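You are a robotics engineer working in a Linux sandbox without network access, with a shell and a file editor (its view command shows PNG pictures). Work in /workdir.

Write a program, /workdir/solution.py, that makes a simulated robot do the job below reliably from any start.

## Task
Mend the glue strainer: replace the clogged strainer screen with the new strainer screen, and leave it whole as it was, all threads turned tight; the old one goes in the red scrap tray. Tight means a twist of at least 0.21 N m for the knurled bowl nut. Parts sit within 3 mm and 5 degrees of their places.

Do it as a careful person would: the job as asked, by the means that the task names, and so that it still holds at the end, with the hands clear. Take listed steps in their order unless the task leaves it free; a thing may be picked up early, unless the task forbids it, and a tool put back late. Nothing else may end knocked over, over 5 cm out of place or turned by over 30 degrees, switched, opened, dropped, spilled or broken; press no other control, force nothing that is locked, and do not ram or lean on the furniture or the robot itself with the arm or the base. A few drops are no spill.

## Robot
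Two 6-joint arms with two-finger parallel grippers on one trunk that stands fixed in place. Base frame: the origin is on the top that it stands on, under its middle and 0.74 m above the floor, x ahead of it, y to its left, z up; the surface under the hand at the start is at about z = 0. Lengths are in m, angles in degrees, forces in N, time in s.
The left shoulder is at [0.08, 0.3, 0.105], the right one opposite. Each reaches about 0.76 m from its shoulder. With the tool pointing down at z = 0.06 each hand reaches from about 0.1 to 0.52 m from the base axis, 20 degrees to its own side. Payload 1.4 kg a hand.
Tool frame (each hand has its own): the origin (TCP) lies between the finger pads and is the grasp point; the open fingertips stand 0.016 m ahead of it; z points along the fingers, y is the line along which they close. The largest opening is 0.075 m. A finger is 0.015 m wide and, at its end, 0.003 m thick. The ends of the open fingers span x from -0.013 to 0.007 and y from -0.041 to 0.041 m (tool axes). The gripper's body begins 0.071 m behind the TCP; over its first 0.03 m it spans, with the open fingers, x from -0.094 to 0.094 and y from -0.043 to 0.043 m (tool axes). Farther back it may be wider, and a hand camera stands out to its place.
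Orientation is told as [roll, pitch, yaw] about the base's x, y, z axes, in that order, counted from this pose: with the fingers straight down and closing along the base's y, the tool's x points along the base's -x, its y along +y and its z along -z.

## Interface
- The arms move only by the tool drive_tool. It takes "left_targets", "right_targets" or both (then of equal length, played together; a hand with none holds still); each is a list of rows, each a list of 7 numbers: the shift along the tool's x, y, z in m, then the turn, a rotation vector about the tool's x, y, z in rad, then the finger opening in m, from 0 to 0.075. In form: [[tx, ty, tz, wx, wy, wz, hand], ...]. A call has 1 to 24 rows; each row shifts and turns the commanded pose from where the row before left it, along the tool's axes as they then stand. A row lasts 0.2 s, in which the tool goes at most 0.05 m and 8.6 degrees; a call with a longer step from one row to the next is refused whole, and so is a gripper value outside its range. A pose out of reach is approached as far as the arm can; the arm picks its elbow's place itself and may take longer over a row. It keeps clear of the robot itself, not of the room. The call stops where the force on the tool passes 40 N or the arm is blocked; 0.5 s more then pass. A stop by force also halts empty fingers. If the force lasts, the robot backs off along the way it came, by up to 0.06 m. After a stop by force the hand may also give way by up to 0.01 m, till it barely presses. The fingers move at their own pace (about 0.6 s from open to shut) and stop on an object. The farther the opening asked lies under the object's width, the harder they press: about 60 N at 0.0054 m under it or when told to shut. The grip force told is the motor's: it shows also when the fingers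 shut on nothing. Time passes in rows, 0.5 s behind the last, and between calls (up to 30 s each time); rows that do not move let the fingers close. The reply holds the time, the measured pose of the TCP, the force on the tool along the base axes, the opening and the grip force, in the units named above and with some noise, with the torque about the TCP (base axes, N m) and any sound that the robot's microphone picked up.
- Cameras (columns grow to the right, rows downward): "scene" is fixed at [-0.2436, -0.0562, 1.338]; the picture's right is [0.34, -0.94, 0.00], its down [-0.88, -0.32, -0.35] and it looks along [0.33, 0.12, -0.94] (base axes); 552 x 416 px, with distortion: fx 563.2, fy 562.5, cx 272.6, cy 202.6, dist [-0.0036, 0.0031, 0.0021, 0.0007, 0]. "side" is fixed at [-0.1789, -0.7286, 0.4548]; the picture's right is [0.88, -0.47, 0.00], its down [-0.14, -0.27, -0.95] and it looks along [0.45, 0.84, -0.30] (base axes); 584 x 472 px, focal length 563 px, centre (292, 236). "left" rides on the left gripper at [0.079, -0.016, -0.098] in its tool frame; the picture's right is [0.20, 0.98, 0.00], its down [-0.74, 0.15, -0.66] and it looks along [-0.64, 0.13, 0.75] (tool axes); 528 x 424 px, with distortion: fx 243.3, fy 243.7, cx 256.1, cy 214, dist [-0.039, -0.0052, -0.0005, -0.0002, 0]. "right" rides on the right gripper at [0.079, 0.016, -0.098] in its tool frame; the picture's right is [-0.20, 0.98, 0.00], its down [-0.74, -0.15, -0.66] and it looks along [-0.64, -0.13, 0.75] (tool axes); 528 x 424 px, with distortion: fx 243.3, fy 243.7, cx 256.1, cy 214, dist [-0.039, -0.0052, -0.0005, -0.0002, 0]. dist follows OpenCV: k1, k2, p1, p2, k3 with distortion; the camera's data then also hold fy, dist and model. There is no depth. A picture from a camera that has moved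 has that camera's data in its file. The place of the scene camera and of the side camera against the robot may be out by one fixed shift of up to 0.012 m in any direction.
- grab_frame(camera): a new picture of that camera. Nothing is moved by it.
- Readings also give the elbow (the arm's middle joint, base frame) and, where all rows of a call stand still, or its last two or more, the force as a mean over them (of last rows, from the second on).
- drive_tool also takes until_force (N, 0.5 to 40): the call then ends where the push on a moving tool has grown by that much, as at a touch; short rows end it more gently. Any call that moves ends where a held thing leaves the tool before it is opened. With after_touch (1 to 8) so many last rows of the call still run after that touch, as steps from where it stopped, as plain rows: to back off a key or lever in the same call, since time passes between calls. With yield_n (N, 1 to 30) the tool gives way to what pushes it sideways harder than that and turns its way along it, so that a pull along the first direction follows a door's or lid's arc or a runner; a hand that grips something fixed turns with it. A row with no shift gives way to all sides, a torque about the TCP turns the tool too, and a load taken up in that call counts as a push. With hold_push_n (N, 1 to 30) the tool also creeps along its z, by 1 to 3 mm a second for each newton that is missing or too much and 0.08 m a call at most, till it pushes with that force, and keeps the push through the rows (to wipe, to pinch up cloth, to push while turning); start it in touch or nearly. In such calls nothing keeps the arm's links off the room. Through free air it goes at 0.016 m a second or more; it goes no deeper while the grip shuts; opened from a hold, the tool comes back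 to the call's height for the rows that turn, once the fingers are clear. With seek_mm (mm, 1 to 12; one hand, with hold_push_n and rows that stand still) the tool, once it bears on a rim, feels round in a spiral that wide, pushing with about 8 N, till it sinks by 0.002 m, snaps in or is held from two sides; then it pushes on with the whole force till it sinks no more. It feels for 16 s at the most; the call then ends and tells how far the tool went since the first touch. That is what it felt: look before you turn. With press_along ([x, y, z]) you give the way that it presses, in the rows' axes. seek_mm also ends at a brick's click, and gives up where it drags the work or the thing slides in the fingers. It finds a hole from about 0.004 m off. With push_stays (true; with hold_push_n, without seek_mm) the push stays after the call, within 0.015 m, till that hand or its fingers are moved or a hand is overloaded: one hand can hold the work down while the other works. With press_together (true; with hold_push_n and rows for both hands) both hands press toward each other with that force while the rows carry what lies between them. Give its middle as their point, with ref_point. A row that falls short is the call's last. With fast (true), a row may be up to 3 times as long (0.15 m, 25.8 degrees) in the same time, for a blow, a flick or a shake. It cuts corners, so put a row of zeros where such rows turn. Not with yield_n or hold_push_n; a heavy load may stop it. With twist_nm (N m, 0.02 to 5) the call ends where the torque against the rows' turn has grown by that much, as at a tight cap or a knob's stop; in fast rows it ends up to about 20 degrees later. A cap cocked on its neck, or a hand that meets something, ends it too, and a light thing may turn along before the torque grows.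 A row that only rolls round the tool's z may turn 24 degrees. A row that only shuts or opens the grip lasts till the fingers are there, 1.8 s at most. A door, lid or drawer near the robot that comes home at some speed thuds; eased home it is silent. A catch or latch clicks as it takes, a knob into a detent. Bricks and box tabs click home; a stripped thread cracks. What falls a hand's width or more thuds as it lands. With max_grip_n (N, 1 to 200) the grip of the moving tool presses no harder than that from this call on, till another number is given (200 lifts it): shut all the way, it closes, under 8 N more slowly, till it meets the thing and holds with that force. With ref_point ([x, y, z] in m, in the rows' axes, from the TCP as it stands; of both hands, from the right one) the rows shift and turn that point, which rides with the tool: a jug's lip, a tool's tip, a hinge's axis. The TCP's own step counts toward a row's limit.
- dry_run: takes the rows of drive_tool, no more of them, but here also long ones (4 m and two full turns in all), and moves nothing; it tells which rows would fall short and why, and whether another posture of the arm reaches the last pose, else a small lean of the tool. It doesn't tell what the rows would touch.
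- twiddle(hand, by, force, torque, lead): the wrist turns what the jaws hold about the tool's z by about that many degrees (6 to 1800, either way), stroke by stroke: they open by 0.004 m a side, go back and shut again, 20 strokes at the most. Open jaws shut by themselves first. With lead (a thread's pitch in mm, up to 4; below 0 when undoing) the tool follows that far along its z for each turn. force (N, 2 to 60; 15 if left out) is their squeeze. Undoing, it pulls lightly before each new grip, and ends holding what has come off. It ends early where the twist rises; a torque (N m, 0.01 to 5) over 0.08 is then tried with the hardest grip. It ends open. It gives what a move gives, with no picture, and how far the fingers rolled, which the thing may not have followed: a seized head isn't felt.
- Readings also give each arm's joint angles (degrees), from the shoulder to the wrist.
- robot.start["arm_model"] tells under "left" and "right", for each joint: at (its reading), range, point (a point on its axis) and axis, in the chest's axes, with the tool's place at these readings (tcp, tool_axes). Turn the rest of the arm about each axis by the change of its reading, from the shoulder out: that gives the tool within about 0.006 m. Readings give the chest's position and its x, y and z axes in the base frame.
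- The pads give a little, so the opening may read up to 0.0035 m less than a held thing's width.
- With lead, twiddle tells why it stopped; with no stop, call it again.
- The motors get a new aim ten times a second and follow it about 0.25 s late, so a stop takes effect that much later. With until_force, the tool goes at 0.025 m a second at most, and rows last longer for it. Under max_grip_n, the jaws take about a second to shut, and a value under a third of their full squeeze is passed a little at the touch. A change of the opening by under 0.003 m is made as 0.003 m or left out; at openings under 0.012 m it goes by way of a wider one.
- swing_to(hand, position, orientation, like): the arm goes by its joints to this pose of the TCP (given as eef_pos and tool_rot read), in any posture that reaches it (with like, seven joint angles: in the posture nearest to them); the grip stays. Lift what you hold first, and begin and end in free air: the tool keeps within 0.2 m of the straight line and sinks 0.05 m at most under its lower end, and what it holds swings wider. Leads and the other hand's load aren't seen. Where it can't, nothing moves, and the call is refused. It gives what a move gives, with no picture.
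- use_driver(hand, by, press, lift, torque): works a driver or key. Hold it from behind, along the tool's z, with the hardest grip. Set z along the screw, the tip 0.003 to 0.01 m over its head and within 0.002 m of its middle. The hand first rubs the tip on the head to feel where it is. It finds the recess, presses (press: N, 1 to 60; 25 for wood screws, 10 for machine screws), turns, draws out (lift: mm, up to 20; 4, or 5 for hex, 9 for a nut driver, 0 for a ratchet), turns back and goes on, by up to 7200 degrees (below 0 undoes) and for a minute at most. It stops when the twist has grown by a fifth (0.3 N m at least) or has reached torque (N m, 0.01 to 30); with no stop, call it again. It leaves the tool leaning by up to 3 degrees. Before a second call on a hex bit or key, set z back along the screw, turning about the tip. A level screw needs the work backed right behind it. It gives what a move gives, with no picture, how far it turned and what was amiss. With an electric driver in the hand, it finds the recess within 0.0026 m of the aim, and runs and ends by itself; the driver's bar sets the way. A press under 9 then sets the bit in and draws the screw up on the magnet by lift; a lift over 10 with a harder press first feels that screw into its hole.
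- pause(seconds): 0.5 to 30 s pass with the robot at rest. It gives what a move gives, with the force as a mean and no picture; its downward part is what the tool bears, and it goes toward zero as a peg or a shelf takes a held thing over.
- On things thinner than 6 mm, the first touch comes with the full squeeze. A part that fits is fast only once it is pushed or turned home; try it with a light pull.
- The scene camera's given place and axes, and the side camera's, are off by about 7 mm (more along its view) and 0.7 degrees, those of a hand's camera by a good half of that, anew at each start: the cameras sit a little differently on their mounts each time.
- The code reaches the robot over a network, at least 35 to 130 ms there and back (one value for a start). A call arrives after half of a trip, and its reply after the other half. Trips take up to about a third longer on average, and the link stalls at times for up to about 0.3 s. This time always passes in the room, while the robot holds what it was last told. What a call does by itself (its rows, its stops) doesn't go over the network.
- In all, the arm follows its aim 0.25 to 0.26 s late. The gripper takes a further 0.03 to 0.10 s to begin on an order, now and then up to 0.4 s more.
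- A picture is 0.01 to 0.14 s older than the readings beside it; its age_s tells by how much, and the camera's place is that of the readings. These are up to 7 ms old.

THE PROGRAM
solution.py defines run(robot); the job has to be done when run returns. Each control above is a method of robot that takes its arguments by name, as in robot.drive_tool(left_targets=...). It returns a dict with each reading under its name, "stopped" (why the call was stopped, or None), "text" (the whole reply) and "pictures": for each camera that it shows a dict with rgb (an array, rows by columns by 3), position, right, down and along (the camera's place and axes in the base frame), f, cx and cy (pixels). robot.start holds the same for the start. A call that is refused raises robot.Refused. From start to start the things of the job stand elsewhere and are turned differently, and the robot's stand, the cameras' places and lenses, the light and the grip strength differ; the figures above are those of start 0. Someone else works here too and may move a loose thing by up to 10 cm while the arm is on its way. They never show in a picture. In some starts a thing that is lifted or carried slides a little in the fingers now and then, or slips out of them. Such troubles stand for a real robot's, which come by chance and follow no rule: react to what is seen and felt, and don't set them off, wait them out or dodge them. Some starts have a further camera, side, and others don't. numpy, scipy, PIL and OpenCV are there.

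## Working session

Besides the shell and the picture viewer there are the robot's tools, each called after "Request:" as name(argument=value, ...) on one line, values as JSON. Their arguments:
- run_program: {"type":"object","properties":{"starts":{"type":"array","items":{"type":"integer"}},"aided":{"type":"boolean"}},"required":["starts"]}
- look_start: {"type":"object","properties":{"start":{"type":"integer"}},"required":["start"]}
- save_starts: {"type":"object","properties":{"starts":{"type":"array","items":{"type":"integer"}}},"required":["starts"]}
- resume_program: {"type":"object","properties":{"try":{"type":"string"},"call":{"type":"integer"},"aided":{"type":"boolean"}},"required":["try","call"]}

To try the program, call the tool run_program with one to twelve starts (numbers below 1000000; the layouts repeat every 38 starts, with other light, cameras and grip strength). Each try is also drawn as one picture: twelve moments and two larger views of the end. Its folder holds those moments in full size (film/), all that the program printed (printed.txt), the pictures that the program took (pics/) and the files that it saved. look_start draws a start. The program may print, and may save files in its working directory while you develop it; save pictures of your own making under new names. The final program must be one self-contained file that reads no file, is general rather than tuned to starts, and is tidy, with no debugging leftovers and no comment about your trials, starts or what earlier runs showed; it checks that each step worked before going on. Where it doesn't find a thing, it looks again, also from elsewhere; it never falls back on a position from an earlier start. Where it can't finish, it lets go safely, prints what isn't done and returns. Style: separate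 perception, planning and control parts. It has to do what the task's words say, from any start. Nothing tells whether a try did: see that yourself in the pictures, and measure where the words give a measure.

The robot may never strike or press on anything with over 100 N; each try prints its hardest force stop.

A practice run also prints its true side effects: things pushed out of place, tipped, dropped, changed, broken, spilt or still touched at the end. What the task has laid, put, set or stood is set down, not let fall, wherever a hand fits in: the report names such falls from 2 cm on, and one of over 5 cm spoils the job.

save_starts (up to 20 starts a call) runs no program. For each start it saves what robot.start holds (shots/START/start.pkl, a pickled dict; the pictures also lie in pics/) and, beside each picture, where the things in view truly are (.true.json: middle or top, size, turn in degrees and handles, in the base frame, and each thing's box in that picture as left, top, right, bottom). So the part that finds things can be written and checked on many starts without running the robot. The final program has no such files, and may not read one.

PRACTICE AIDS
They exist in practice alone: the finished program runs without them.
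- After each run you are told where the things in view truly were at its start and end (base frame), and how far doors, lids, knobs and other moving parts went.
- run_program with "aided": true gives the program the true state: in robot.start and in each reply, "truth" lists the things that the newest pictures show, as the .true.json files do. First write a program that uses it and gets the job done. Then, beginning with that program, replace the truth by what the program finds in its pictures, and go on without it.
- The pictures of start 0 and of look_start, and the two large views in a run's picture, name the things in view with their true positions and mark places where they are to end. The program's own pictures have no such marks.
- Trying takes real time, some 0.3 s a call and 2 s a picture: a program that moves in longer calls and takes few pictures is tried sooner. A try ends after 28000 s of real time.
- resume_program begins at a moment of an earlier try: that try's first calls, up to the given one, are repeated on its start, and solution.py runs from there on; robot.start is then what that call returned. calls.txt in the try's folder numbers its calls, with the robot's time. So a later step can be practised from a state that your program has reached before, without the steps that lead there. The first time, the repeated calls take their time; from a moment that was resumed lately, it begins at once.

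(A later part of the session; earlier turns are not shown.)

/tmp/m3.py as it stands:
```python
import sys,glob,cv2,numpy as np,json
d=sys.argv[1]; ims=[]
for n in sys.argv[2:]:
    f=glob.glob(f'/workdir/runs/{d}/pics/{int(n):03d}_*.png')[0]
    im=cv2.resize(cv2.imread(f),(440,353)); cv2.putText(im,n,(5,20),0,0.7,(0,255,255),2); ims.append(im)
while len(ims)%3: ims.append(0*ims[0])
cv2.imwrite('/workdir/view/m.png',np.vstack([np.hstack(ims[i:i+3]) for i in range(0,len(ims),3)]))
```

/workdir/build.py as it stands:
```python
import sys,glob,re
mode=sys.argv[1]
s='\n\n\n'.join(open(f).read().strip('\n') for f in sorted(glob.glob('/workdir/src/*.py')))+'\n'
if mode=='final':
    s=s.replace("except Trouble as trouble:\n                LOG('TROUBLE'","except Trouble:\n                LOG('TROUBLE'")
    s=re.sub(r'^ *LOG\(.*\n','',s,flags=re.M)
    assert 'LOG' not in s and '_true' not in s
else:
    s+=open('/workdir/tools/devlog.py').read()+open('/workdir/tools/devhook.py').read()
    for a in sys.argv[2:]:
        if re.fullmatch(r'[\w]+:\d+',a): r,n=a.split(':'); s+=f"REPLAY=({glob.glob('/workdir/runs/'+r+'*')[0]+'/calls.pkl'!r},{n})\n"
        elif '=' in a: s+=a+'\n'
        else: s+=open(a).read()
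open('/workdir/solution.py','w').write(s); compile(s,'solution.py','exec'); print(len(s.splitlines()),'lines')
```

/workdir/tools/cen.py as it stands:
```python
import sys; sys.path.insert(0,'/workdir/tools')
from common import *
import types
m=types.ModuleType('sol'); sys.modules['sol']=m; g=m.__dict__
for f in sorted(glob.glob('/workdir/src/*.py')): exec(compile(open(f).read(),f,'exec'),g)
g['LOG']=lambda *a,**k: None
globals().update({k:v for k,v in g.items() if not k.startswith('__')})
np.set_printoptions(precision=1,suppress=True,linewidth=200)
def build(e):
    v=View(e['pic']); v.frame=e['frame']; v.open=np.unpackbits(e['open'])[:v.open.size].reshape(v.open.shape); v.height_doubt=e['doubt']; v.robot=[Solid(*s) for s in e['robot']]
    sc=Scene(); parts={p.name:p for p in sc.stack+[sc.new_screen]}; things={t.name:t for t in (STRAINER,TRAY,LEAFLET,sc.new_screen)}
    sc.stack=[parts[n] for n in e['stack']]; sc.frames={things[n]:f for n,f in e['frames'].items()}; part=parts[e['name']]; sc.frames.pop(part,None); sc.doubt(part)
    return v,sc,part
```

View /workdir/runs/035_start142/film.png

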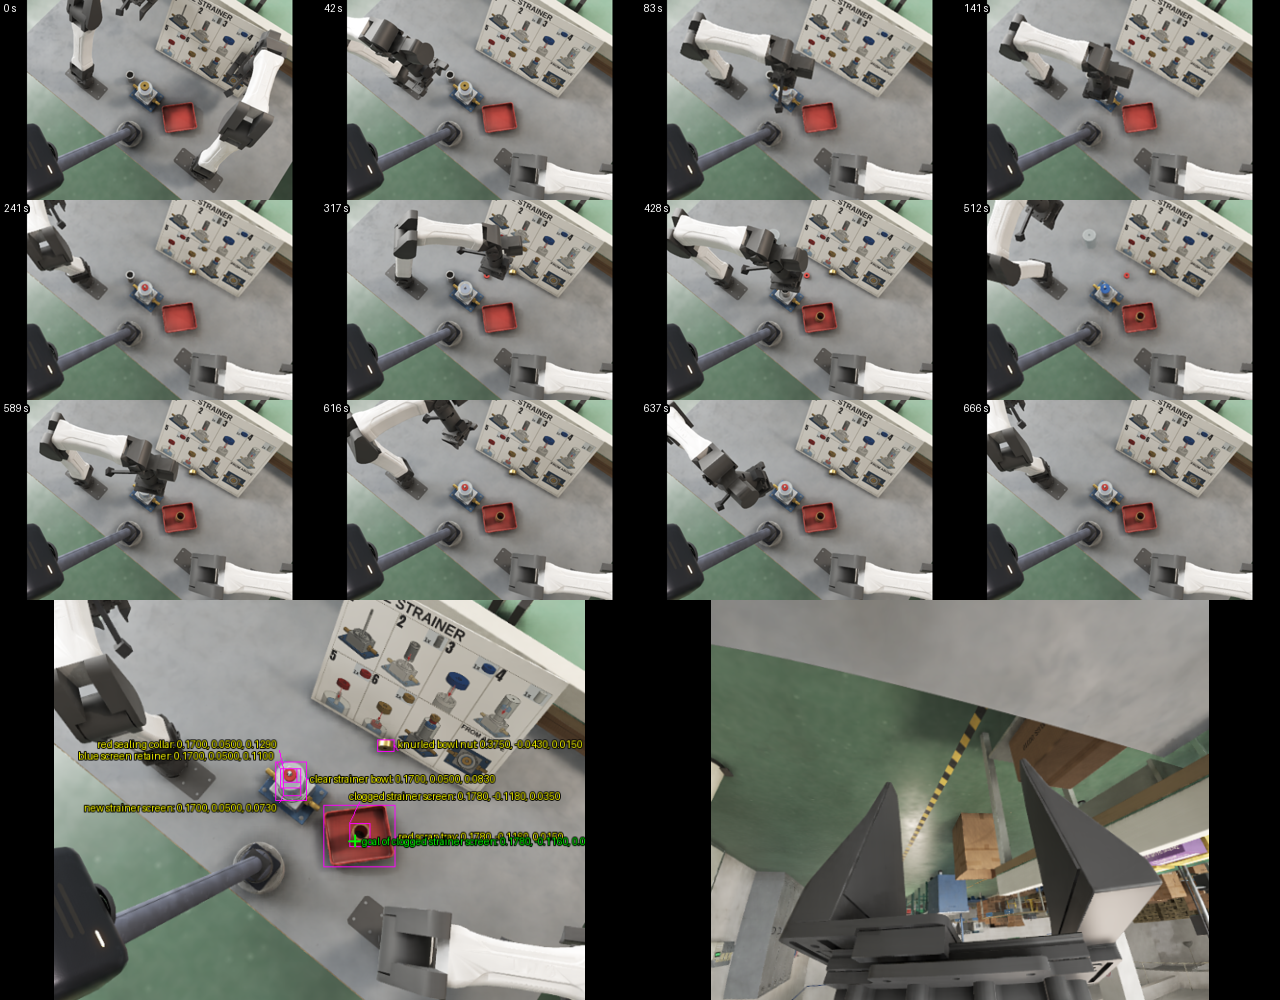

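View /workdir/runs/035_start151/film.png

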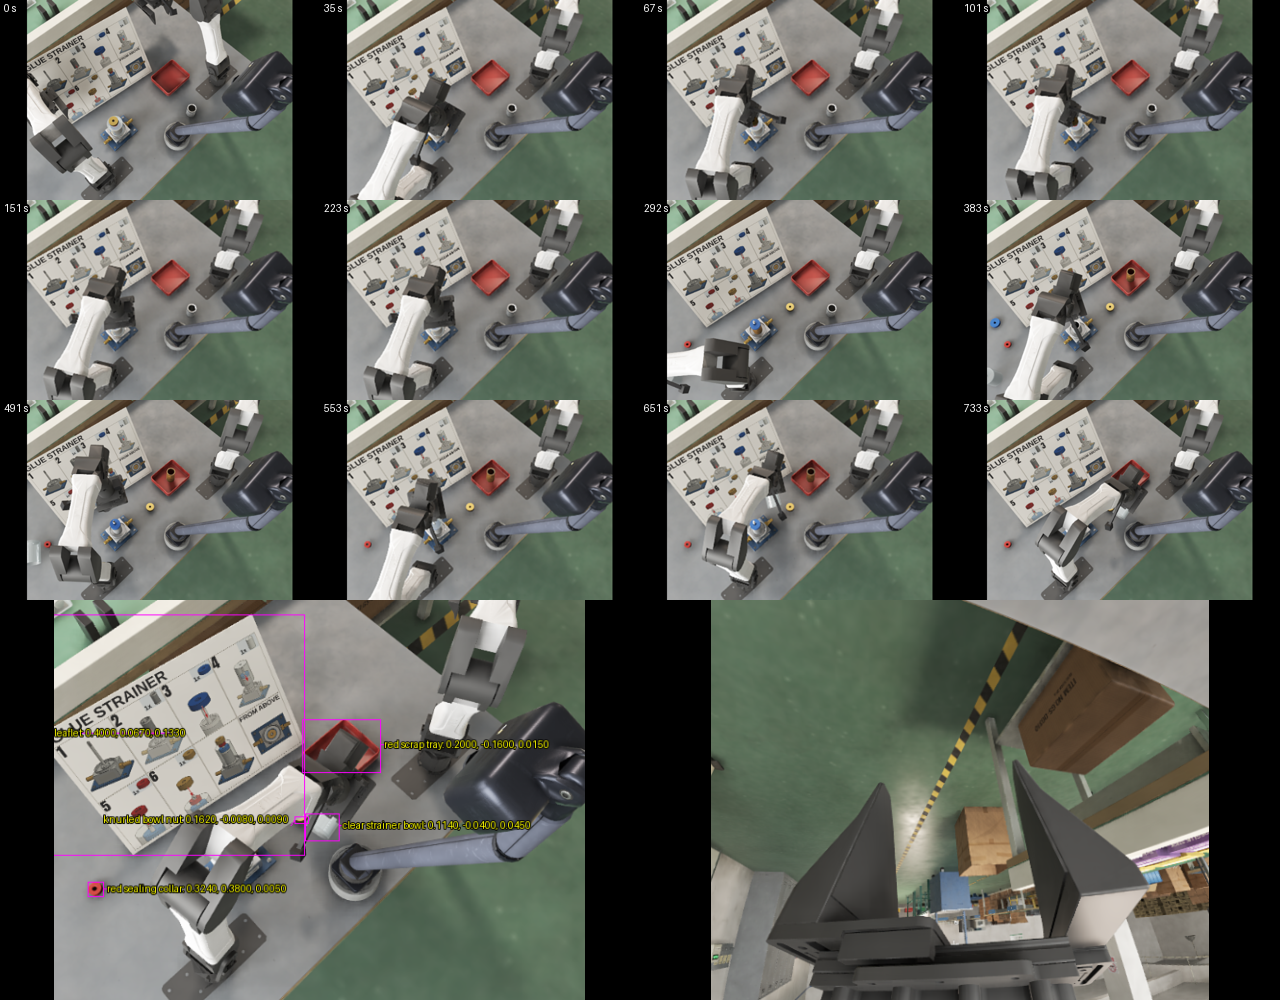

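```bash
cd /workdir && sed -i 's/(440,353)/(330,265)/; s/%3/%4/; s/i+3/i+4/; s/len(ims),3)/len(ims),4)/' /tmp/m3.py && python /tmp/m3.py 035_start151 270 279 286 293 303 305 310 313 318 322 324 329 331 336 338 344 347 349 354 363
```

```text
(no output)
```

View /workdir/view/m.png

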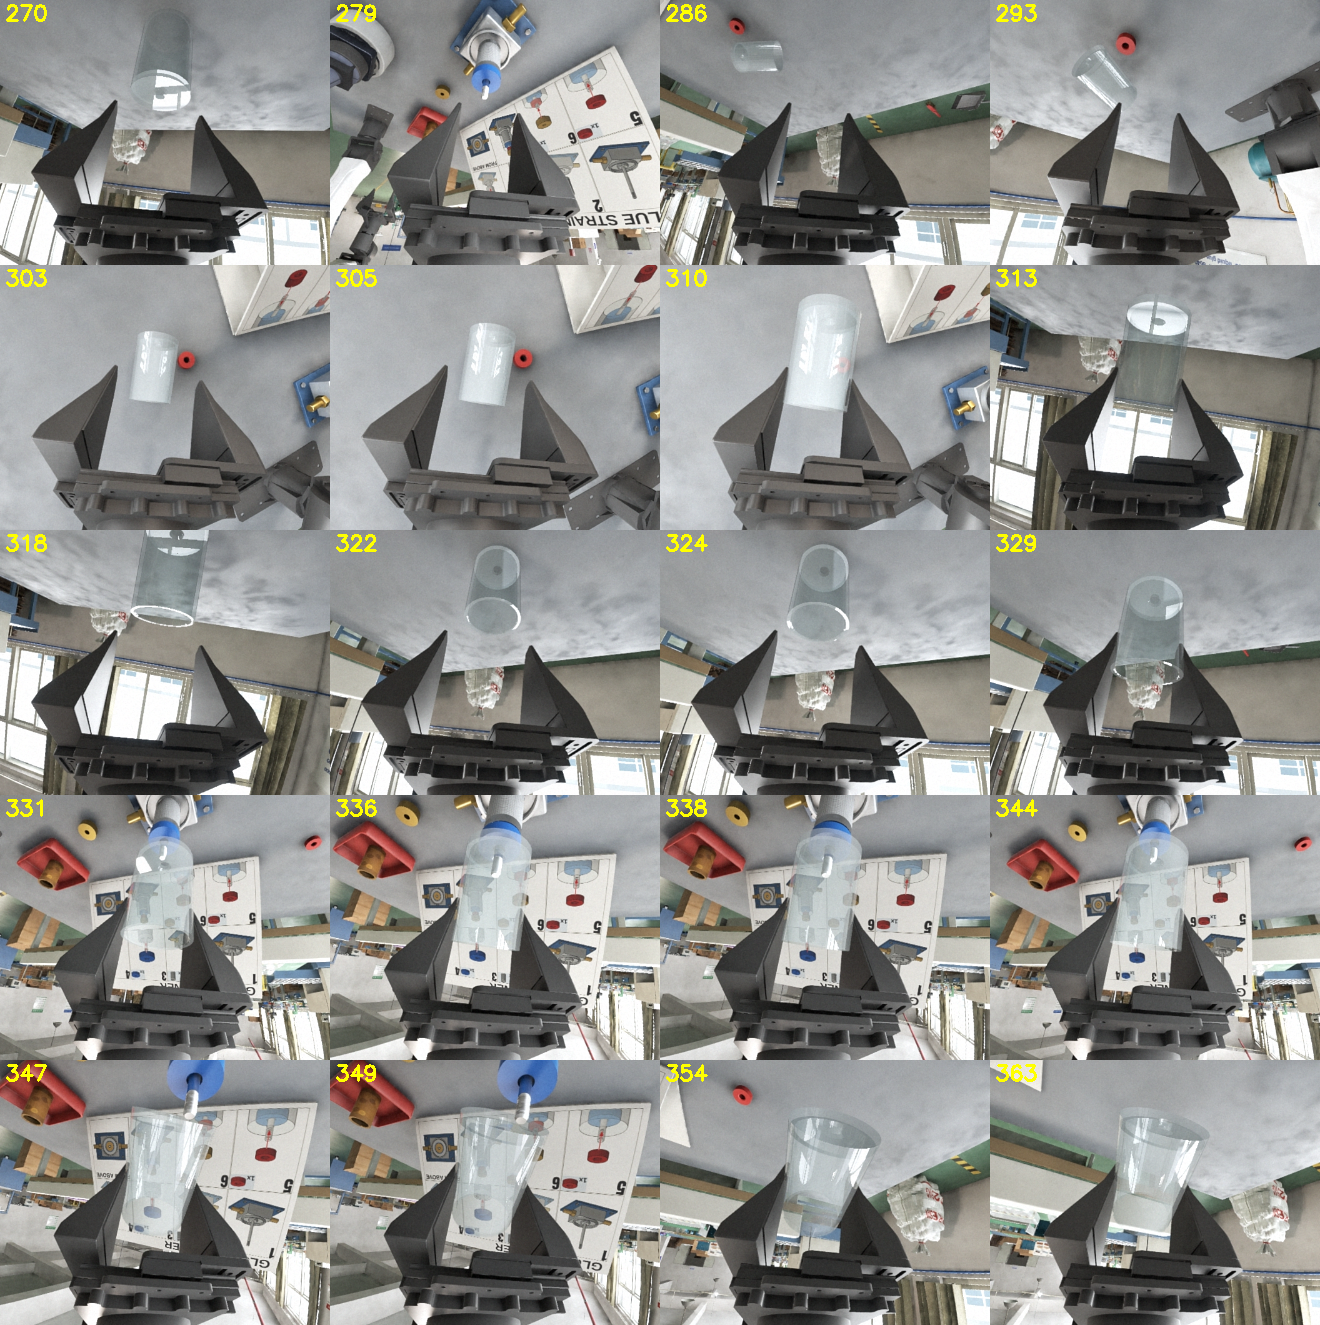

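```bash
cd /workdir
python build.py dev; sed -n '/^class Part/,/^def hand_spheres/p' src/10_geometry.py | head -150
```

```text
2654 lines
class Part:
    """A round part of the strainer. Its frame is level and lies under its middle, however it is tilted."""
    name: str
    radius: float
    height: float
    hole: float         # radius of the hole in its top
    hub: float          # height of a narrower lower end
    seat: float         # height of its underside in the whole strainer
    entry: float        # height of its underside from which on it has to be well centred
    reach: float        # height above its underside down to which the fingertips go
    tint: str           # how it stands out, see TINTS
    squeeze: float      # grip force, N
    pitch: float        # the hand's lean that suits it best
    one_way: bool       # whether its two ends differ
    tilt: float = STANDING

    def is_clear(self):
        return self.tint == "glassy"

    def is_flat(self):
        return self.height < 2 * self.radius

    def lies(self):
        return abs(np.sin(self.tilt)) > abs(np.cos(self.tilt))

    def top(self):
        return abs(np.cos(self.tilt)) * self.height + abs(np.sin(self.tilt)) * 2 * self.radius

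    def tilted(self, tilt):
        return replace(self, tilt=tilt)

    def shape(self):
        """Where its underside and its axis are in its frame."""
        axes = turn([0, self.tilt, 0])
        return pose(self.top() / 2 * UP - self.height / 2 * axes[:, 2], axes)

    @property
    def body(self):
        return [drum(self.radius, 0, self.height).moved(self.shape())]


def strainer_parts():
    """The parts on the stud from the bottom up, and the new screen."""
    def part(name, sizes, tint, squeeze, pitch, one_way=False):
        return Part(name, *np.array(sizes) * MM, tint, squeeze, pitch * DEG, one_way)

    stack = [part("clogged screen", (17.4, 62, 13.4, 0, 42, 50, 34), "brass", 25, 20),
             part("retainer", (18.4, 11, 4.8, 0, 104, 144, 1.5), "blue", 35, 10),
             part("bowl", (27.6, 82, 4.8, 0, 42, 66, 50), "glassy", 25, 25, one_way=True),
             part("collar", (12.35, 9, 4.8, 0, 124, 144, 1.5), "red", 35, 10),
             part("nut", (15.9, 18, 4.1, 5, 133, 144, 3), "brass", 60, 10, one_way=True)]
    return stack, part("new screen", (17.4, 62, 13.4, 0, 42, 50, 34), "any", 25, 20)


HUB_RADIUS = 8.3 * MM
BOWL_WALL, BOWL_TOP, BOWL_PLAY = 2.5 * MM, 6 * MM, 7.7 * MM      # the play is that round the screen
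STUD_RADIUS, STUD_TOP = 4 * MM, 143.4 * MM
THREAD_PITCH, THREAD_TURNS = 1.25 * MM, 6
STUD = drum(STUD_RADIUS, 0.042, STUD_TOP)
ROUND_STUD = drum(0.035, 0.042, 0.15)       # where a lost part may be caught
STRAINER = Thing("strainer", [box(0.045, 0.060, 0, 0.009), box(0.034, 0.036, 0, 0.042),
                              box(0.010, 0.073, 0.014, 0.034), drum(0.0315, 0.042, 0.049), STUD])

TRAY_HALF, TRAY_FLOOR, TRAY_HEIGHT = (0.065, 0.055), 0.004, 0.030
TRAY = Thing("scrap tray", [wall for side in (-1, 1) for wall in (
    box(2 * MM, TRAY_HALF[1], 0, TRAY_HEIGHT, x=side * (TRAY_HALF[0] - 2 * MM)),
    box(TRAY_HALF[0], 2 * MM, 0, TRAY_HEIGHT, y=side * (TRAY_HALF[1] - 2 * MM)))])

# The leaflet's frame lies in the middle of its front edge, x pointing to its back.
LEAFLET_HALF_WIDTH, LEAFLET_LENGTH = 0.21, 0.306
LEAFLET_BOARD = pose(axes=turn([0, 30 * DEG, 0]))
LEAFLET = Thing("leaflet", [box(0.004, LEAFLET_HALF_WIDTH, 0, LEAFLET_LENGTH, x=0.004).moved(LEAFLET_BOARD),
                            box(0.097, LEAFLET_HALF_WIDTH, 0, 0.006, x=0.097),
                            box(0.020, 0.175, 0, 0.19, x=0.13)])

BENCH = np.array([(-0.23, 0.42), (-0.62, 0.62)])    # how far the top reaches from the strainer, in x and y

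MAST = [drum(0.051, 0, 0.05), drum(0.046, 0, 0.075), drum(0.036, 0, 0.11, x=-0.004),
        capsule((-0.015, 0, 0.11), (-0.165, 0, 0.55), 0.022)]

FINGER_TIP = 16 * MM
FULL_OPENING = 0.075


def hand_spheres(side, opening):
```

Request:
run_program(starts=[142,151,118], aided=true)

```text
start 142: the program ran to its end; ended at 677 s after 368 calls; force stops 0; side effects: none; picture: runs/036_start142/film.png
truly, at the start (base frame, m): new strainer screen middle [0.188, 0.149, 0.031], turned 156.0 degrees; blue screen retainer middle [0.17, 0.05, 0.11], turned -90.0 degrees; clear strainer bowl middle [0.17, 0.05, 0.083], turned -90.0 degrees; red sealing collar middle [0.17, 0.05, 0.128], turned -90.0 degrees; knurled bowl nut middle [0.17, 0.05, 0.142], turned -90.0 degrees; clogged strainer screen middle [0.17, 0.05, 0.073], turned -90.0 degrees; red scrap tray inside top [0.178, -0.116, 0.004], turned -44.0 degrees; leaflet middle [0.48, -0.044, 0.133], turned -85.0 degrees; red scrap tray middle [0.178, -0.116, 0.015], turned -44.0 degrees; ink cartridge middle [0.77, -0.1, 0.098], turned -90.0 degrees; ink cartridge middle [0.77, -0.05, 0.098], turned -90.0 degrees
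truly, at the end (base frame, m): new strainer screen middle [0.17, 0.05, 0.073], turned -162.0 degrees; blue screen retainer middle [0.17, 0.05, 0.11], turned 84.0 degrees; clear strainer bowl middle [0.17, 0.049, 0.083], turned -98.0 degrees; red sealing collar middle [0.17, 0.05, 0.129], turned -90.0 degrees; knurled bowl nut middle [0.17, 0.05, 0.142], turned -24.0 degrees; clogged strainer screen middle [0.18, -0.12, 0.035], turned -129.0 degrees; red scrap tray middle [0.178, -0.116, 0.015], turned -44.0 degrees
Done: the strainer has its new screen and is tight; the old screen is in the tray. | troubles 1

start 151: the program ran to its end; ended at 706 s after 392 calls; force stops 0; side effects: none; picture: runs/036_start151/film.png
truly, at the start (base frame, m): new strainer screen middle [0.033, -0.109, 0.031], turned 6.0 degrees; blue screen retainer middle [0.17, 0.15, 0.11], turned -90.0 degrees; clear strainer bowl middle [0.17, 0.15, 0.083], turned -90.0 degrees; red sealing collar middle [0.17, 0.15, 0.128], turned -90.0 degrees; knurled bowl nut middle [0.17, 0.15, 0.142], turned -90.0 degrees; clogged strainer screen middle [0.17, 0.15, 0.073], turned -90.0 degrees; red scrap tray inside top [0.2, -0.16, 0.004], turned -90.0 degrees; leaflet middle [0.4, 0.067, 0.133], turned -97.0 degrees; red scrap tray middle [0.2, -0.16, 0.015], turned -90.0 degrees
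truly, at the end (base frame, m): new strainer screen middle [0.17, 0.15, 0.073], turned 105.0 degrees; blue screen retainer middle [0.17, 0.151, 0.11], turned -90.0 degrees; clear strainer bowl middle [0.17, 0.15, 0.083], turned -130.0 degrees; red sealing collar middle [0.17, 0.15, 0.129], turned -88.0 degrees; knurled bowl nut middle [0.17, 0.15, 0.142], turned 71.0 degrees; clogged strainer screen middle [0.201, -0.163, 0.035], turned -110.0 degrees; red scrap tray inside top [0.2, -0.16, 0.004], turned -90.0 degrees; red scrap tray middle [0.2, -0.16, 0.015], turned -90.0 degrees
Done: the strainer has its new screen and is tight; the old screen is in the tray. | troubles 0

start 118: the program ran to its end; ended at 705 s after 368 calls; force stops 0; side effects: none; picture: runs/036_start118/film.png
truly, at the start (base frame, m): new strainer screen middle [0.111, -0.007, 0.031], turned -109.0 degrees; blue screen retainer middle [0.17, 0.15, 0.11], turned -90.0 degrees; clear strainer bowl middle [0.17, 0.15, 0.083], turned -90.0 degrees; red sealing collar middle [0.17, 0.15, 0.128], turned -90.0 degrees; knurled bowl nut middle [0.17, 0.15, 0.142], turned -90.0 degrees; clogged strainer screen middle [0.17, 0.15, 0.073], turned -90.0 degrees; red scrap tray inside top [0.2, -0.16, 0.004], turned -90.0 degrees; leaflet middle [0.448, 0.229, 0.133], turned -92.0 degrees; red scrap tray middle [0.2, -0.16, 0.015], turned -90.0 degrees
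truly, at the end (base frame, m): new strainer screen middle [0.17, 0.15, 0.073], turned -31.0 degrees; blue screen retainer middle [0.171, 0.15, 0.11], turned -87.0 degrees; clear strainer bowl middle [0.17, 0.149, 0.083], turned -127.0 degrees; red sealing collar middle [0.17, 0.15, 0.129], turned -87.0 degrees; knurled bowl nut middle [0.17, 0.15, 0.142], turned -51.0 degrees; clogged strainer screen middle [0.202, -0.163, 0.035], turned -130.0 degrees; red scrap tray inside top [0.2, -0.16, 0.004], turned -90.0 degrees; red scrap tray middle [0.2, -0.16, 0.015], turned -90.0 degrees; leaflet middle [0.448, 0.229, 0.133], turned -92.0 degrees
Done: the strainer has its new screen and is tight; the old screen is in the tray. | troubles 0
```

```bash
cd /workdir && cat tools/common.py; python tools/brief.py 036 | cut -c1-200; cat src/20_vision.py
```

```text
import pickle, json, os, glob, numpy as np, cv2
def load(s): return pickle.load(open(f'/workdir/shots/{s}/start.pkl','rb'))
def truth(s):
    T={}
    for f in glob.glob(f'/workdir/shots/{s}/pics/*.true.json'):
        for t in json.load(open(f))['things']: T.setdefault(t['name'],t)
    return T
STARTS=sorted(int(x) for x in os.listdir('/workdir/shots') if os.path.exists(f'/workdir/shots/{x}/start.pkl'))
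def save(name,rgb): cv2.imwrite('/workdir/view/'+name,np.ascontiguousarray(rgb[:,:,::-1]))
def mont(ims,cols,w=None,h=None):
    if w: ims=[cv2.resize(i,(w,h),interpolation=cv2.INTER_AREA if w<i.shape[1] else cv2.INTER_CUBIC) for i in ims]
    ims=list(ims)
    while len(ims)%cols: ims.append(np.zeros_like(ims[0]))
    return np.vstack([np.hstack(ims[i:i+cols]) for i in range(0,len(ims),cols)])
def lab(im,s,sc=0.6):
    im=np.ascontiguousarray(im).copy(); cv2.putText(im,str(s),(5,18),0,sc,(255,255,0),2); return im
def rundir(r): return (glob.glob(f"/workdir/runs/{r}")+sorted(glob.glob(f"/workdir/runs/{r}_*")))[0]
def runlog(r): return pickle.load(open(rundir(r)+"/log.pkl","rb"))
def pics(L): return [(e[1],e[2],e[3]['pictures'][e[2]],e[3]) for e in L if e[0]=='pic']
def calls(r):
    L=[]
    with open(rundir(r)+'/calls.pkl','rb') as f:
        try:
            while True: L.append(pickle.load(f))
        except EOFError: pass
    return L
def src(*names):
    g={}
    for n in names: 
        f=(glob.glob(f'/workdir/src/{n}*')+glob.glob(f'/workdir/{n}'))[0]; exec(compile(open(f).read(),f,'exec'),g)
    return g
== 036_start118 Done 367 704.1 
== 036_start142 Done 367 675.4 
   202 !! the retainer has been moved < retainer onto the stud
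== 036_start151 Done 391 705.0 
# ======================================================================================
# Perception
# ======================================================================================

# A tint is a direction in log(red, green, blue) in which a thing stands out.
TINTS = {"blue": (-1, 0, 1), "not blue": (1, 0, -1), "red": (1, -1, 0), "brass": (0.6, 0.6, -0.9),
         "dark": (-0.4, -0.4, -0.4), "light": (0.4, 0.4, 0.4), "glassy": (-7, 3.5, 3.5), "any": (0, 0, 0)}


def ramp(value, low, high):
    return np.clip((value - low) / (high - low), 0, 1)


def blocked(eye, points, solids, grow=0.0):
    """Whether a solid lies between the eye and each point."""
    hidden = np.zeros(points.shape[:-1], bool)
    for solid in solids:
        half = np.add(solid.half, solid.pad + grow)
        start = (eye - place_of(solid.frame)) @ solid.frame[:3, :3]
        span = (points - eye) @ solid.frame[:3, :3]
        span = np.where(np.abs(span) < 1e-9, 1e-9, span)
        ends = (-half - start) / span, (half - start) / span
        enter, leave = np.minimum(*ends).max(-1), np.maximum(*ends).min(-1)
        if solid.round:
            square = (span[..., :2] ** 2).sum(-1)
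            middle = -(span[..., :2] @ start[:2]) / square
            width = middle ** 2 - (start[:2] @ start[:2] - half[0] ** 2) / square
            width = np.sign(width) * np.sqrt(np.abs(width))
            enter, leave = np.maximum(enter, middle - width), np.minimum(leave, middle + width)
        hidden |= (enter < leave) & (enter > 0) & (enter < 1)
    return hidden


class View:
    """A picture, the camera that took it, and maps of its colours and edges."""

    def __init__(self, picture):
        self.given = pose(picture["position"], squared_up([picture[k] for k in ("right", "down", "along")]))
        self.frame = self.given
        self.focal = np.array([picture["f"], picture.get("fy", picture["f"])])
        self.centre = np.array([picture["cx"], picture["cy"]])
        self.dist = picture.get("dist", np.zeros(5))
        self.rgb = cv2.GaussianBlur(np.asarray(picture["rgb"], np.float32), (0, 0), 0.5)
        self.size = np.array(self.rgb.shape[1::-1])
        self.open = np.ones(self.rgb.shape[:2], np.uint8)      # 0 where the hand itself shows
        self.maps = {}
        self.height_doubt = 0.0     # how far the camera's height over the top may be off
        self.robot = []             # solids: the robot as it stood

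    def eye(self):
        return place_of(self.frame)

    def pixels(self, points):
        """Where points show; far outside the picture if they lie behind or beside the camera."""
        local = (points - self.eye()) @ self.frame[:3, :3]
        depth = np.maximum(local[..., 2], 1e-6)
        x, y = local[..., 0] / depth, local[..., 1] / depth
        k1, k2, p1, p2, k3 = self.dist
        r2 = np.minimum(x * x + y * y, 3.0)
        gain = 1 + r2 * (k1 + r2 * (k2 + r2 * k3))
        bent = [x * (gain + 2 * p1 * y) + p2 * r2, y * (gain + 2 * p2 * x) + p1 * r2]
        return np.clip(np.stack(bent, -1) * self.focal + self.centre, -1e4, 1e4)

    def at(self, image, pixels):
        """The values of a map at pixels; 0 outside it and on the hand."""
        column, row = np.moveaxis(np.rint(pixels).astype(int), -1, 0)
        inside = (column > 0) & (column < self.size[0] - 1) & (row > 0) & (row < self.size[1] - 1)
        column, row = column * inside, row * inside
        return image[row, column] * (inside & (self.open[row, column] > 0))

    def shows(self, points):
        return self.at(self.open, self.pixels(points)) > 0

    def leave_out(self, corners):
        hull = cv2.convexHull(np.rint(self.pixels(corners)).astype(np.int32))
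        cv2.fillConvexPoly(self.open, hull, 0)
        cv2.polylines(self.open, [hull], True, 0, 4)

    def colours_at(self, pixels):
        pixels = pixels.astype(np.float32)
        return cv2.remap(self.rgb, pixels[..., 0], pixels[..., 1], cv2.INTER_LINEAR,
                         borderMode=cv2.BORDER_REPLICATE)

    def map(self, name):
        """How much each pixel has a colour, or how light it is; the bare top counts as grey."""
        if name not in self.maps:
            logs = np.log(self.rgb + 8)
            top = self.pixels(np.mgrid[-0.04:0.3:0.01, -0.45:0.45:0.01, 0:1].reshape(3, -1).T)
            top = top[self.at(self.open, top) > 0]
            grey = np.log(self.colours_at(top[None])[0] + 8) if len(top) > 100 else logs.reshape(-1, 3)
            level = logs.mean(-1) - np.median(grey.mean(1))
            red, green, blue = np.moveaxis(logs - np.median(grey - grey.mean(1, keepdims=True), 0), -1, 0)
            self.maps.update(red=ramp(red - green, 0.4, 0.7), blue=ramp(blue - red, 0.2, 0.5),
                             brass=ramp(green - blue, 0.2, 0.5) * ramp(red - green, -0.05, 0.05),
                             coloured=ramp(np.ptp([red, green, blue], axis=0), 0.2, 0.45),
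                             level=level,
                             glassy=cv2.GaussianBlur((green + blue) / 2 - red, (0, 0), 1.2))
        return self.maps[name]

    def edges(self, blur):
        """Complex map: the strength of edges, from 0 to 1, at twice the angle of their normal."""
        if blur not in self.maps:
            logs = cv2.GaussianBlur(np.log(self.rgb + 20), (0, 0), 0.7)
            dx, dy = (cv2.Sobel(logs, -1, *order, scale=1 / 8) for order in ((1, 0), (0, 1)))
            xx, yy, xy = (cv2.GaussianBlur(m.mean(-1), (0, 0), blur) for m in (dx * dx, dy * dy, dx * dy))
            self.maps[blur] = (xx - yy + 2j * xy) / (xx + yy + 0.015 ** 2 / blur)
        return self.maps[blur]


@dataclass
class Outline:
    """Points on the edges of a thing, as seen from one or many eyes."""
    points: np.ndarray      # (..., n, 3)
    along: np.ndarray       # the edge's direction
    inward: np.ndarray      # toward the side that has the tint
    tint: np.ndarray
    weight: np.ndarray      # (..., n, 1); 0 where the edge is not to be seen

    @staticmethod
    def of(points, along, inward, tint, weight=1.0):
        *vectors, weight = np.broadcast_arrays(points, along, inward, np.array(TINTS[tint], float),
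                                               np.asarray(weight, float)[..., None])
        return Outline(*vectors, weight[..., :1])

    @staticmethod
    def join(pieces):
        lead = np.broadcast_shapes(*(piece.points.shape[:-2] for piece in pieces))
        return Outline(*(np.concatenate([np.broadcast_to(a, lead + a.shape[-2:]) for a in arrays], -2)
                         for arrays in zip(*(vars(piece).values() for piece in pieces))))

    def moved(self, frame):
        axes = np.swapaxes(frame[..., :3, :3], -1, -2)
        return Outline(carry(frame, self.points), self.along @ axes, self.inward @ axes, self.tint, self.weight)

    def part(self, chosen):
        return Outline(*(values[chosen] for values in vars(self).values()))

    def behind(self, solids, eye, grow=1.5 * MM):
        """The outline without what the solids hide."""
        seen = ~blocked(eye, self.points, solids, grow)
        return Outline(self.points, self.along, self.inward, self.tint, self.weight * seen[..., None])


def segment(start, end, inward, count, tint, weight=1.0):
    start, end = np.asarray(start, float)[..., None, :], np.asarray(end, float)[..., None, :]
    points = start + (end - start) * ((np.arange(count)[:, None] + 1) / (count + 1))
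    return Outline.of(points, unit(end - start), np.asarray(inward, float)[..., None, :], tint,
                      np.asarray(weight)[..., None])


def arc(radius, height, middle, half, count, tint, weight=1.0):
    """Part of a level circle about the z axis, reaching `half` to either side of the angle `middle`."""
    angles = np.asarray(middle)[..., None] + np.multiply.outer(half, (2 * np.arange(count) + 1) / count - 1)
    outward = np.stack([np.cos(angles), np.sin(angles), 0 * angles], -1)
    return Outline.of(radius * outward + height * UP, np.cross(UP, outward), -outward, tint,
                      np.asarray(weight)[..., None])


def facing(eye, radius):
    """The direction of the eye from the z axis, and half the angle of a cylinder that it sees."""
    away = np.maximum(np.hypot(eye[..., 0], eye[..., 1]), radius)
    return np.arctan2(eye[..., 1], eye[..., 0]), np.arccos(radius / away)


def flanks(eye, radius, bottom, top, count, tint):
    """The two lines that bound an upright cylinder."""
    middle, half = facing(eye, radius)
    lines = []
    for angle in (middle - half, middle + half):
        outward = np.stack([np.cos(angle), np.sin(angle), 0 * angle], -1)
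        foot = radius * outward
        lines.append(segment(foot + bottom * UP, foot + top * UP, -outward, count, tint, half > 0.3))
    return Outline.join(lines)


def drum_outline(eye, radius, bottom, top, count, tint, top_tint=None):
    """The silhouette of a cylinder along z."""
    middle, half = facing(eye, radius)
    pieces = [flanks(eye, radius, bottom, top, int(count * (top - bottom) / radius / 7) + 1, tint)]
    for level, shows, end_tint in ((top, eye[..., 2] > top, top_tint or tint), (bottom, eye[..., 2] < bottom, tint)):
        if shows.any():
            pieces.append(arc(radius, level, middle + np.pi, np.pi - half, count, end_tint, shows))
        if not shows.all():
            pieces.append(arc(radius, level, middle, half, count * 2 // 3, end_tint, ~shows & (half > 0.3)))
    return Outline.join(pieces)


def box_outline(eye, half_x, half_y, bottom, top, count, tint):
    """The silhouette of a level box from above, without its upright edges."""
    pieces = []
    for x, y in ((1, 0), (0, 1), (-1, 0), (0, -1)):
        outward = np.array([x, y, 0.0])
        middle, side = outward * [half_x, half_y, 0], np.array([-y * half_x, x * half_y, 0])
        middle = middle + np.where((eye - middle) @ outward > 0, bottom, top)[..., None] * UP
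        pieces.append(segment(middle - side, middle + side, -outward, count, tint))
    return Outline.join(pieces)


def likeness(view, outline, blur):
    """From about 0 to 1, how well the picture's edges run along outlines (..., n)."""
    pixels = view.pixels(outline.points)
    along = view.pixels(outline.points + 0.2 * MM * outline.along) - pixels
    along = along[..., 0] + 1j * along[..., 1]
    agreement = -(view.at(view.edges(blur), pixels) * np.conj(along) ** 2).real / (np.abs(along) ** 2 + 1e-12)
    weight = outline.weight[..., 0]
    return (agreement * weight).sum(-1) / np.maximum(weight.sum(-1), 1)


def trace(view, outline, reach):
    """Look across an outline, `reach` pixels either way, for the edges it stands for.

    Returns the pixels found, the normals there, their weights, and which points were in sight.
    """
    pixels = view.pixels(outline.points)
    along = unit(view.pixels(outline.points + 0.1 * MM * outline.along) - pixels)
    normals = np.stack([-along[:, 1], along[:, 0]], 1)
    inward = view.pixels(outline.points + 0.1 * MM * outline.inward) - pixels
    normals *= np.where((normals * inward).sum(1) < 0, -1, 1)[:, None]
    shifts = np.arange(-reach - 1.5, reach + 1.6, 0.25)
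    across = pixels[:, None] + shifts[:, None] * normals[:, None]
    colours = np.mean([view.colours_at(across + shift * along[:, None]) for shift in (-1, 0, 1)], 0)
    strength = np.linalg.norm(colours[:, 9:-3] - colours[:, 3:-9], axis=-1)
    logs = np.log(colours + 8)
    tinted = ((logs[:, 12:] - logs[:, :-12]) * outline.tint[:, None]).sum(-1)
    strength = np.where(outline.tint.any(1)[:, None], (strength + 8) * ramp(tinted, 0, 0.2), strength)
    shifts = shifts[6:-6]
    peaks = strength == ndimage.maximum_filter1d(strength, 5, axis=1)
    peaks[:, [0, -1]] = False
    merit = peaks * np.sqrt(strength) * np.exp(-(shifts / reach) ** 2)
    best = merit.argmax(1)
    in_sight = (view.at(view.open, pixels) > 0) & (outline.weight[:, 0] > 0)
    found = ramp((strength * peaks)[np.arange(len(best)), best], 4, 12) * in_sight
    return pixels + shifts[best, None] * normals, normals, found * outline.weight[:, 0], in_sight


@dataclass
class Fit:
    """A thing's pose as fitted to the edges in one picture."""
    frame: np.ndarray
    rates: np.ndarray       # |rates @ nudge - misses| is how badly a nudged pose fits the edges alone
    misses: np.ndarray
    in_sight: float         # share of the outline that could be seen
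    matched: float          # share of that which lies on an edge


EDGE_NOISE = 0.7    # pixels


def fit_outline(view, outline_from, start, spread, reaches, hiders=()):
    """Move a thing from `start` till its outline lies on the picture's edges.

    outline_from(eye) gives the outline in the thing's own frame; `spread` holds the
    standard deviations, or the covariance, of the nudge that may be needed.
    """
    stiffness = np.linalg.inv(np.diag(np.square(spread)) if np.ndim(spread) == 1 else spread)
    step, probes = np.zeros(6), np.vstack([np.zeros(6), 1e-6 * np.eye(6)])
    for reach in reaches:
        frame = nudge(start, step)
        outline = outline_from(carry(inverse(frame), view.eye()[None])[0])
        found, normals, weight, in_sight = trace(view, outline.moved(frame).behind(hiders, view.eye()), reach)
        for _ in range(4):
            frame = nudge(start, step)
            off = ((found - view.pixels(carry(nudge(frame, probes), outline.points))) * normals).sum(-1)
            trust = np.sqrt(weight / (1 + (off[0] / max(reach / 4, 0.5)) ** 2)) / max(reach / 4, EDGE_NOISE)
            rates, misses = (off[0] - off[1:]).T / 1e-6 * trust[:, None], off[0] * trust
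            step += np.linalg.solve(rates.T @ rates + stiffness, rates.T @ misses - stiffness @ step)
    basis, rates = np.linalg.qr(rates)
    on_edge = (weight > 0.3 * outline.weight[:, 0]) & (np.abs(off[0]) < 1)
    return Fit(frame, rates, basis.T @ misses, in_sight.sum() / max((outline.weight > 0).sum(), 1),
               on_edge.sum() / max(in_sight.sum(), 1))
```

```bash
cd /workdir && ls tools /tmp/*.py | tr '\n' ' '; grep -c "" runs/0{2[0-6]}_*/out.txt | wc -l; grep -h "NOTE found bowl" runs/*/out.txt | wc -l; grep "NOTE found bowl" runs/*/out.txt | cut -c1-150; sed -n 1,60p /tmp/r1.py
```

```text
/tmp/a1.py /tmp/a2.py /tmp/b1.py /tmp/b2.py /tmp/b3.py /tmp/b4.py /tmp/b5.py /tmp/ba.py /tmp/ba2.py /tmp/ba3.py /tmp/ba4.py /tmp/c1.py /tmp/c10.py /tmp/c2.py /tmp/c3.py /tmp/c4.py /tmp/c5.py /tmp/c6.py /tmp/c7.py /tmp/c8.py /tmp/c9.py /tmp/cal.py /tmp/e.py /tmp/e1.py /tmp/e2.py /tmp/e3.py /tmp/e4.py /tmp/ext.py /tmp/f1.py /tmp/f2.py /tmp/f3.py /tmp/g1.py /tmp/g2.py /tmp/g3.py /tmp/g4.py /tmp/g5.py /tmp/kin.py /tmp/lf.py /tmp/m.py /tmp/m1.py /tmp/m2.py /tmp/m3.py /tmp/ov.py /tmp/p1.py /tmp/pc.py /tmp/r1.py /tmp/s1.py /tmp/t.py /tmp/t1.py /tmp/t1b.py /tmp/t2.py /tmp/t3.py /tmp/t4.py /tmp/t5.py /tmp/t6.py /tmp/v1.py /tmp/v2.py /tmp/z1.py /tmp/z2.py /tmp/z3.py /tmp/z4.py /tmp/z5.py  tools: ba.pkl baseba.py bowls.py brief.py cam0.py cen.py common.py devhook.py devlog.py ed.py explib.py fake.py finger.pkl fingerfit.py kin0.py kinfit.py replay.py stub_model.py unused.py vis.py x_census.py x_drop.py x_guard.py x_resume.py 0
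0
import sys; sys.path.insert(0,'/workdir/tools')
from common import *
L=calls(sys.argv[1]); a,b=int(sys.argv[2]),int(sys.argv[3]); side=sys.argv[4]; names=sys.argv[5:]
for n in range(a,b+1):
    k,kw,r=L[n]
    if isinstance(r,str): print(n,k,r); continue
    T=[(t['name'][:8],(np.array(t['centre'])*1e3).round().tolist(),round(t['tilt'])) for t in r.get('truth',[]) if any(x in t['name'] for x in names)]
    if k=='grab_frame': print(n,kw['camera'],T)
    else: print(n,r['t'],len(kw.get(side+'_targets',[])),{a:b for a,b in kw.items() if 'targets' not in a},r[side+'_eef_pos'],r[side+'_opening'],r[side+'_gripper_force'],r[side+'_force'],r['stopped'],r.get('sound',''),T)grep: runs/0{2[0-6]}_*/out.txt: No such file or directory
```

```bash
cd /workdir && ls runs | head -3; ls runs/026_start104 runs/036_start151; sed -n 1,12p tools/brief.py | cut -c1-220; cat tools/bowls.py | cut -c1-220; ls runs/*/calls.pkl | wc -l
```

```text
003_start1
004_start1
004_start10
runs/026_start104:
calls.pkl
calls.txt
film
film.png
out.txt
pics
printed.txt
solution.py

runs/036_start151:
calls.pkl
calls.txt
film
film.png
out.txt
pics
printed.txt
solution.py
"""One line per trouble of the given runs; with a second argument only for those that stopped or had other troubles."""
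import sys,glob,re
for d in sorted(glob.glob('/workdir/runs/'+sys.argv[1]+'_*'),key=lambda d:int(re.findall(r'\d+',d)[-1])):
    L=open(d+'/out.txt').read().splitlines(); step=''; out=[]; last=None
    done=any(l.startswith('Done') for l in L)
    for l in L:
        if ' STEP ' in l: step=l.split('STEP part')[1].replace(' goal','')
        if 'INJECTED' in l: continue
        if re.search('TROUBLE|DROP|NOTE|Error',l):
            if ' DROP ' in l: l=l.split('|')[0]+'->'+l.split('|')[-1]
            w=l.split(None,3); t=w[3].replace('TROUBLE what ','!! ').replace('NOTE what ','').replace('; the commanded pose is now the measured one','')
            t=re.sub(r'(\d)\.\d*(?=[ \]])',r'\1',t); t=re.sub(r'\[ +','[',re.sub(' +',' ',t))
from cen import *
import cen
def entries():
    D=[]
    for f in sorted(glob.glob('/tmp/bowl_0*.pkl')):
        for e in pickle.load(open(f,'rb')):
            e['true']=e['truth']['clear strainer bowl']; e['name']='bowl'; D.append(e)
    D+=[e for e in pickle.load(open('/tmp/census_019.pkl','rb')) if e['name']=='bowl' and e['cam'] in('left','right') and e['true'] and 0<e['true'][0][2]<0.05]
    return D
def build2(e):
    v=View(e['pic']); v.frame=e['frame']; v.open=np.unpackbits(e['open'])[:v.open.size].reshape(v.open.shape); v.height_doubt=e['doubt']; v.robot=[Solid(*s) for s in e['robot']]
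    sc=Scene(); parts={p.name:p for p in sc.stack+[sc.new_screen]}; things={t.name:t for t in (STRAINER,TRAY,LEAFLET,*parts.values())}
    sc.stack=[parts[n] for n in e['stack']]; sc.frames={things[n]:f for n,f in e['frames'].items()}; part=parts[e['name']]; sc.frames.pop(part,None); sc.doubt(part)
    return v,sc,part
def near(v,sc,p,e):
    c,yaw,t=e['true']; gs=[p.tilted(LYING),p.tilted(-LYING)] if 45<t<135 else [p.tilted(STANDING if t<45 else FLIPPED)]
    out=[]
    for g_ in gs:
        fr=grid_round(level_pose(c[0],c[1]),14*MM,2*MM,np.arange(0,180,10)*DEG if g_.lies() else [0.0]); fr=np.concatenate([raised(fr,h*v.height_doubt) for h in (-1.5,0,1.5)])
        out.append(sight(v,g_,fr,sc.hiders(v,p)))
    return max(out,key=Sighting.merit)
121
```

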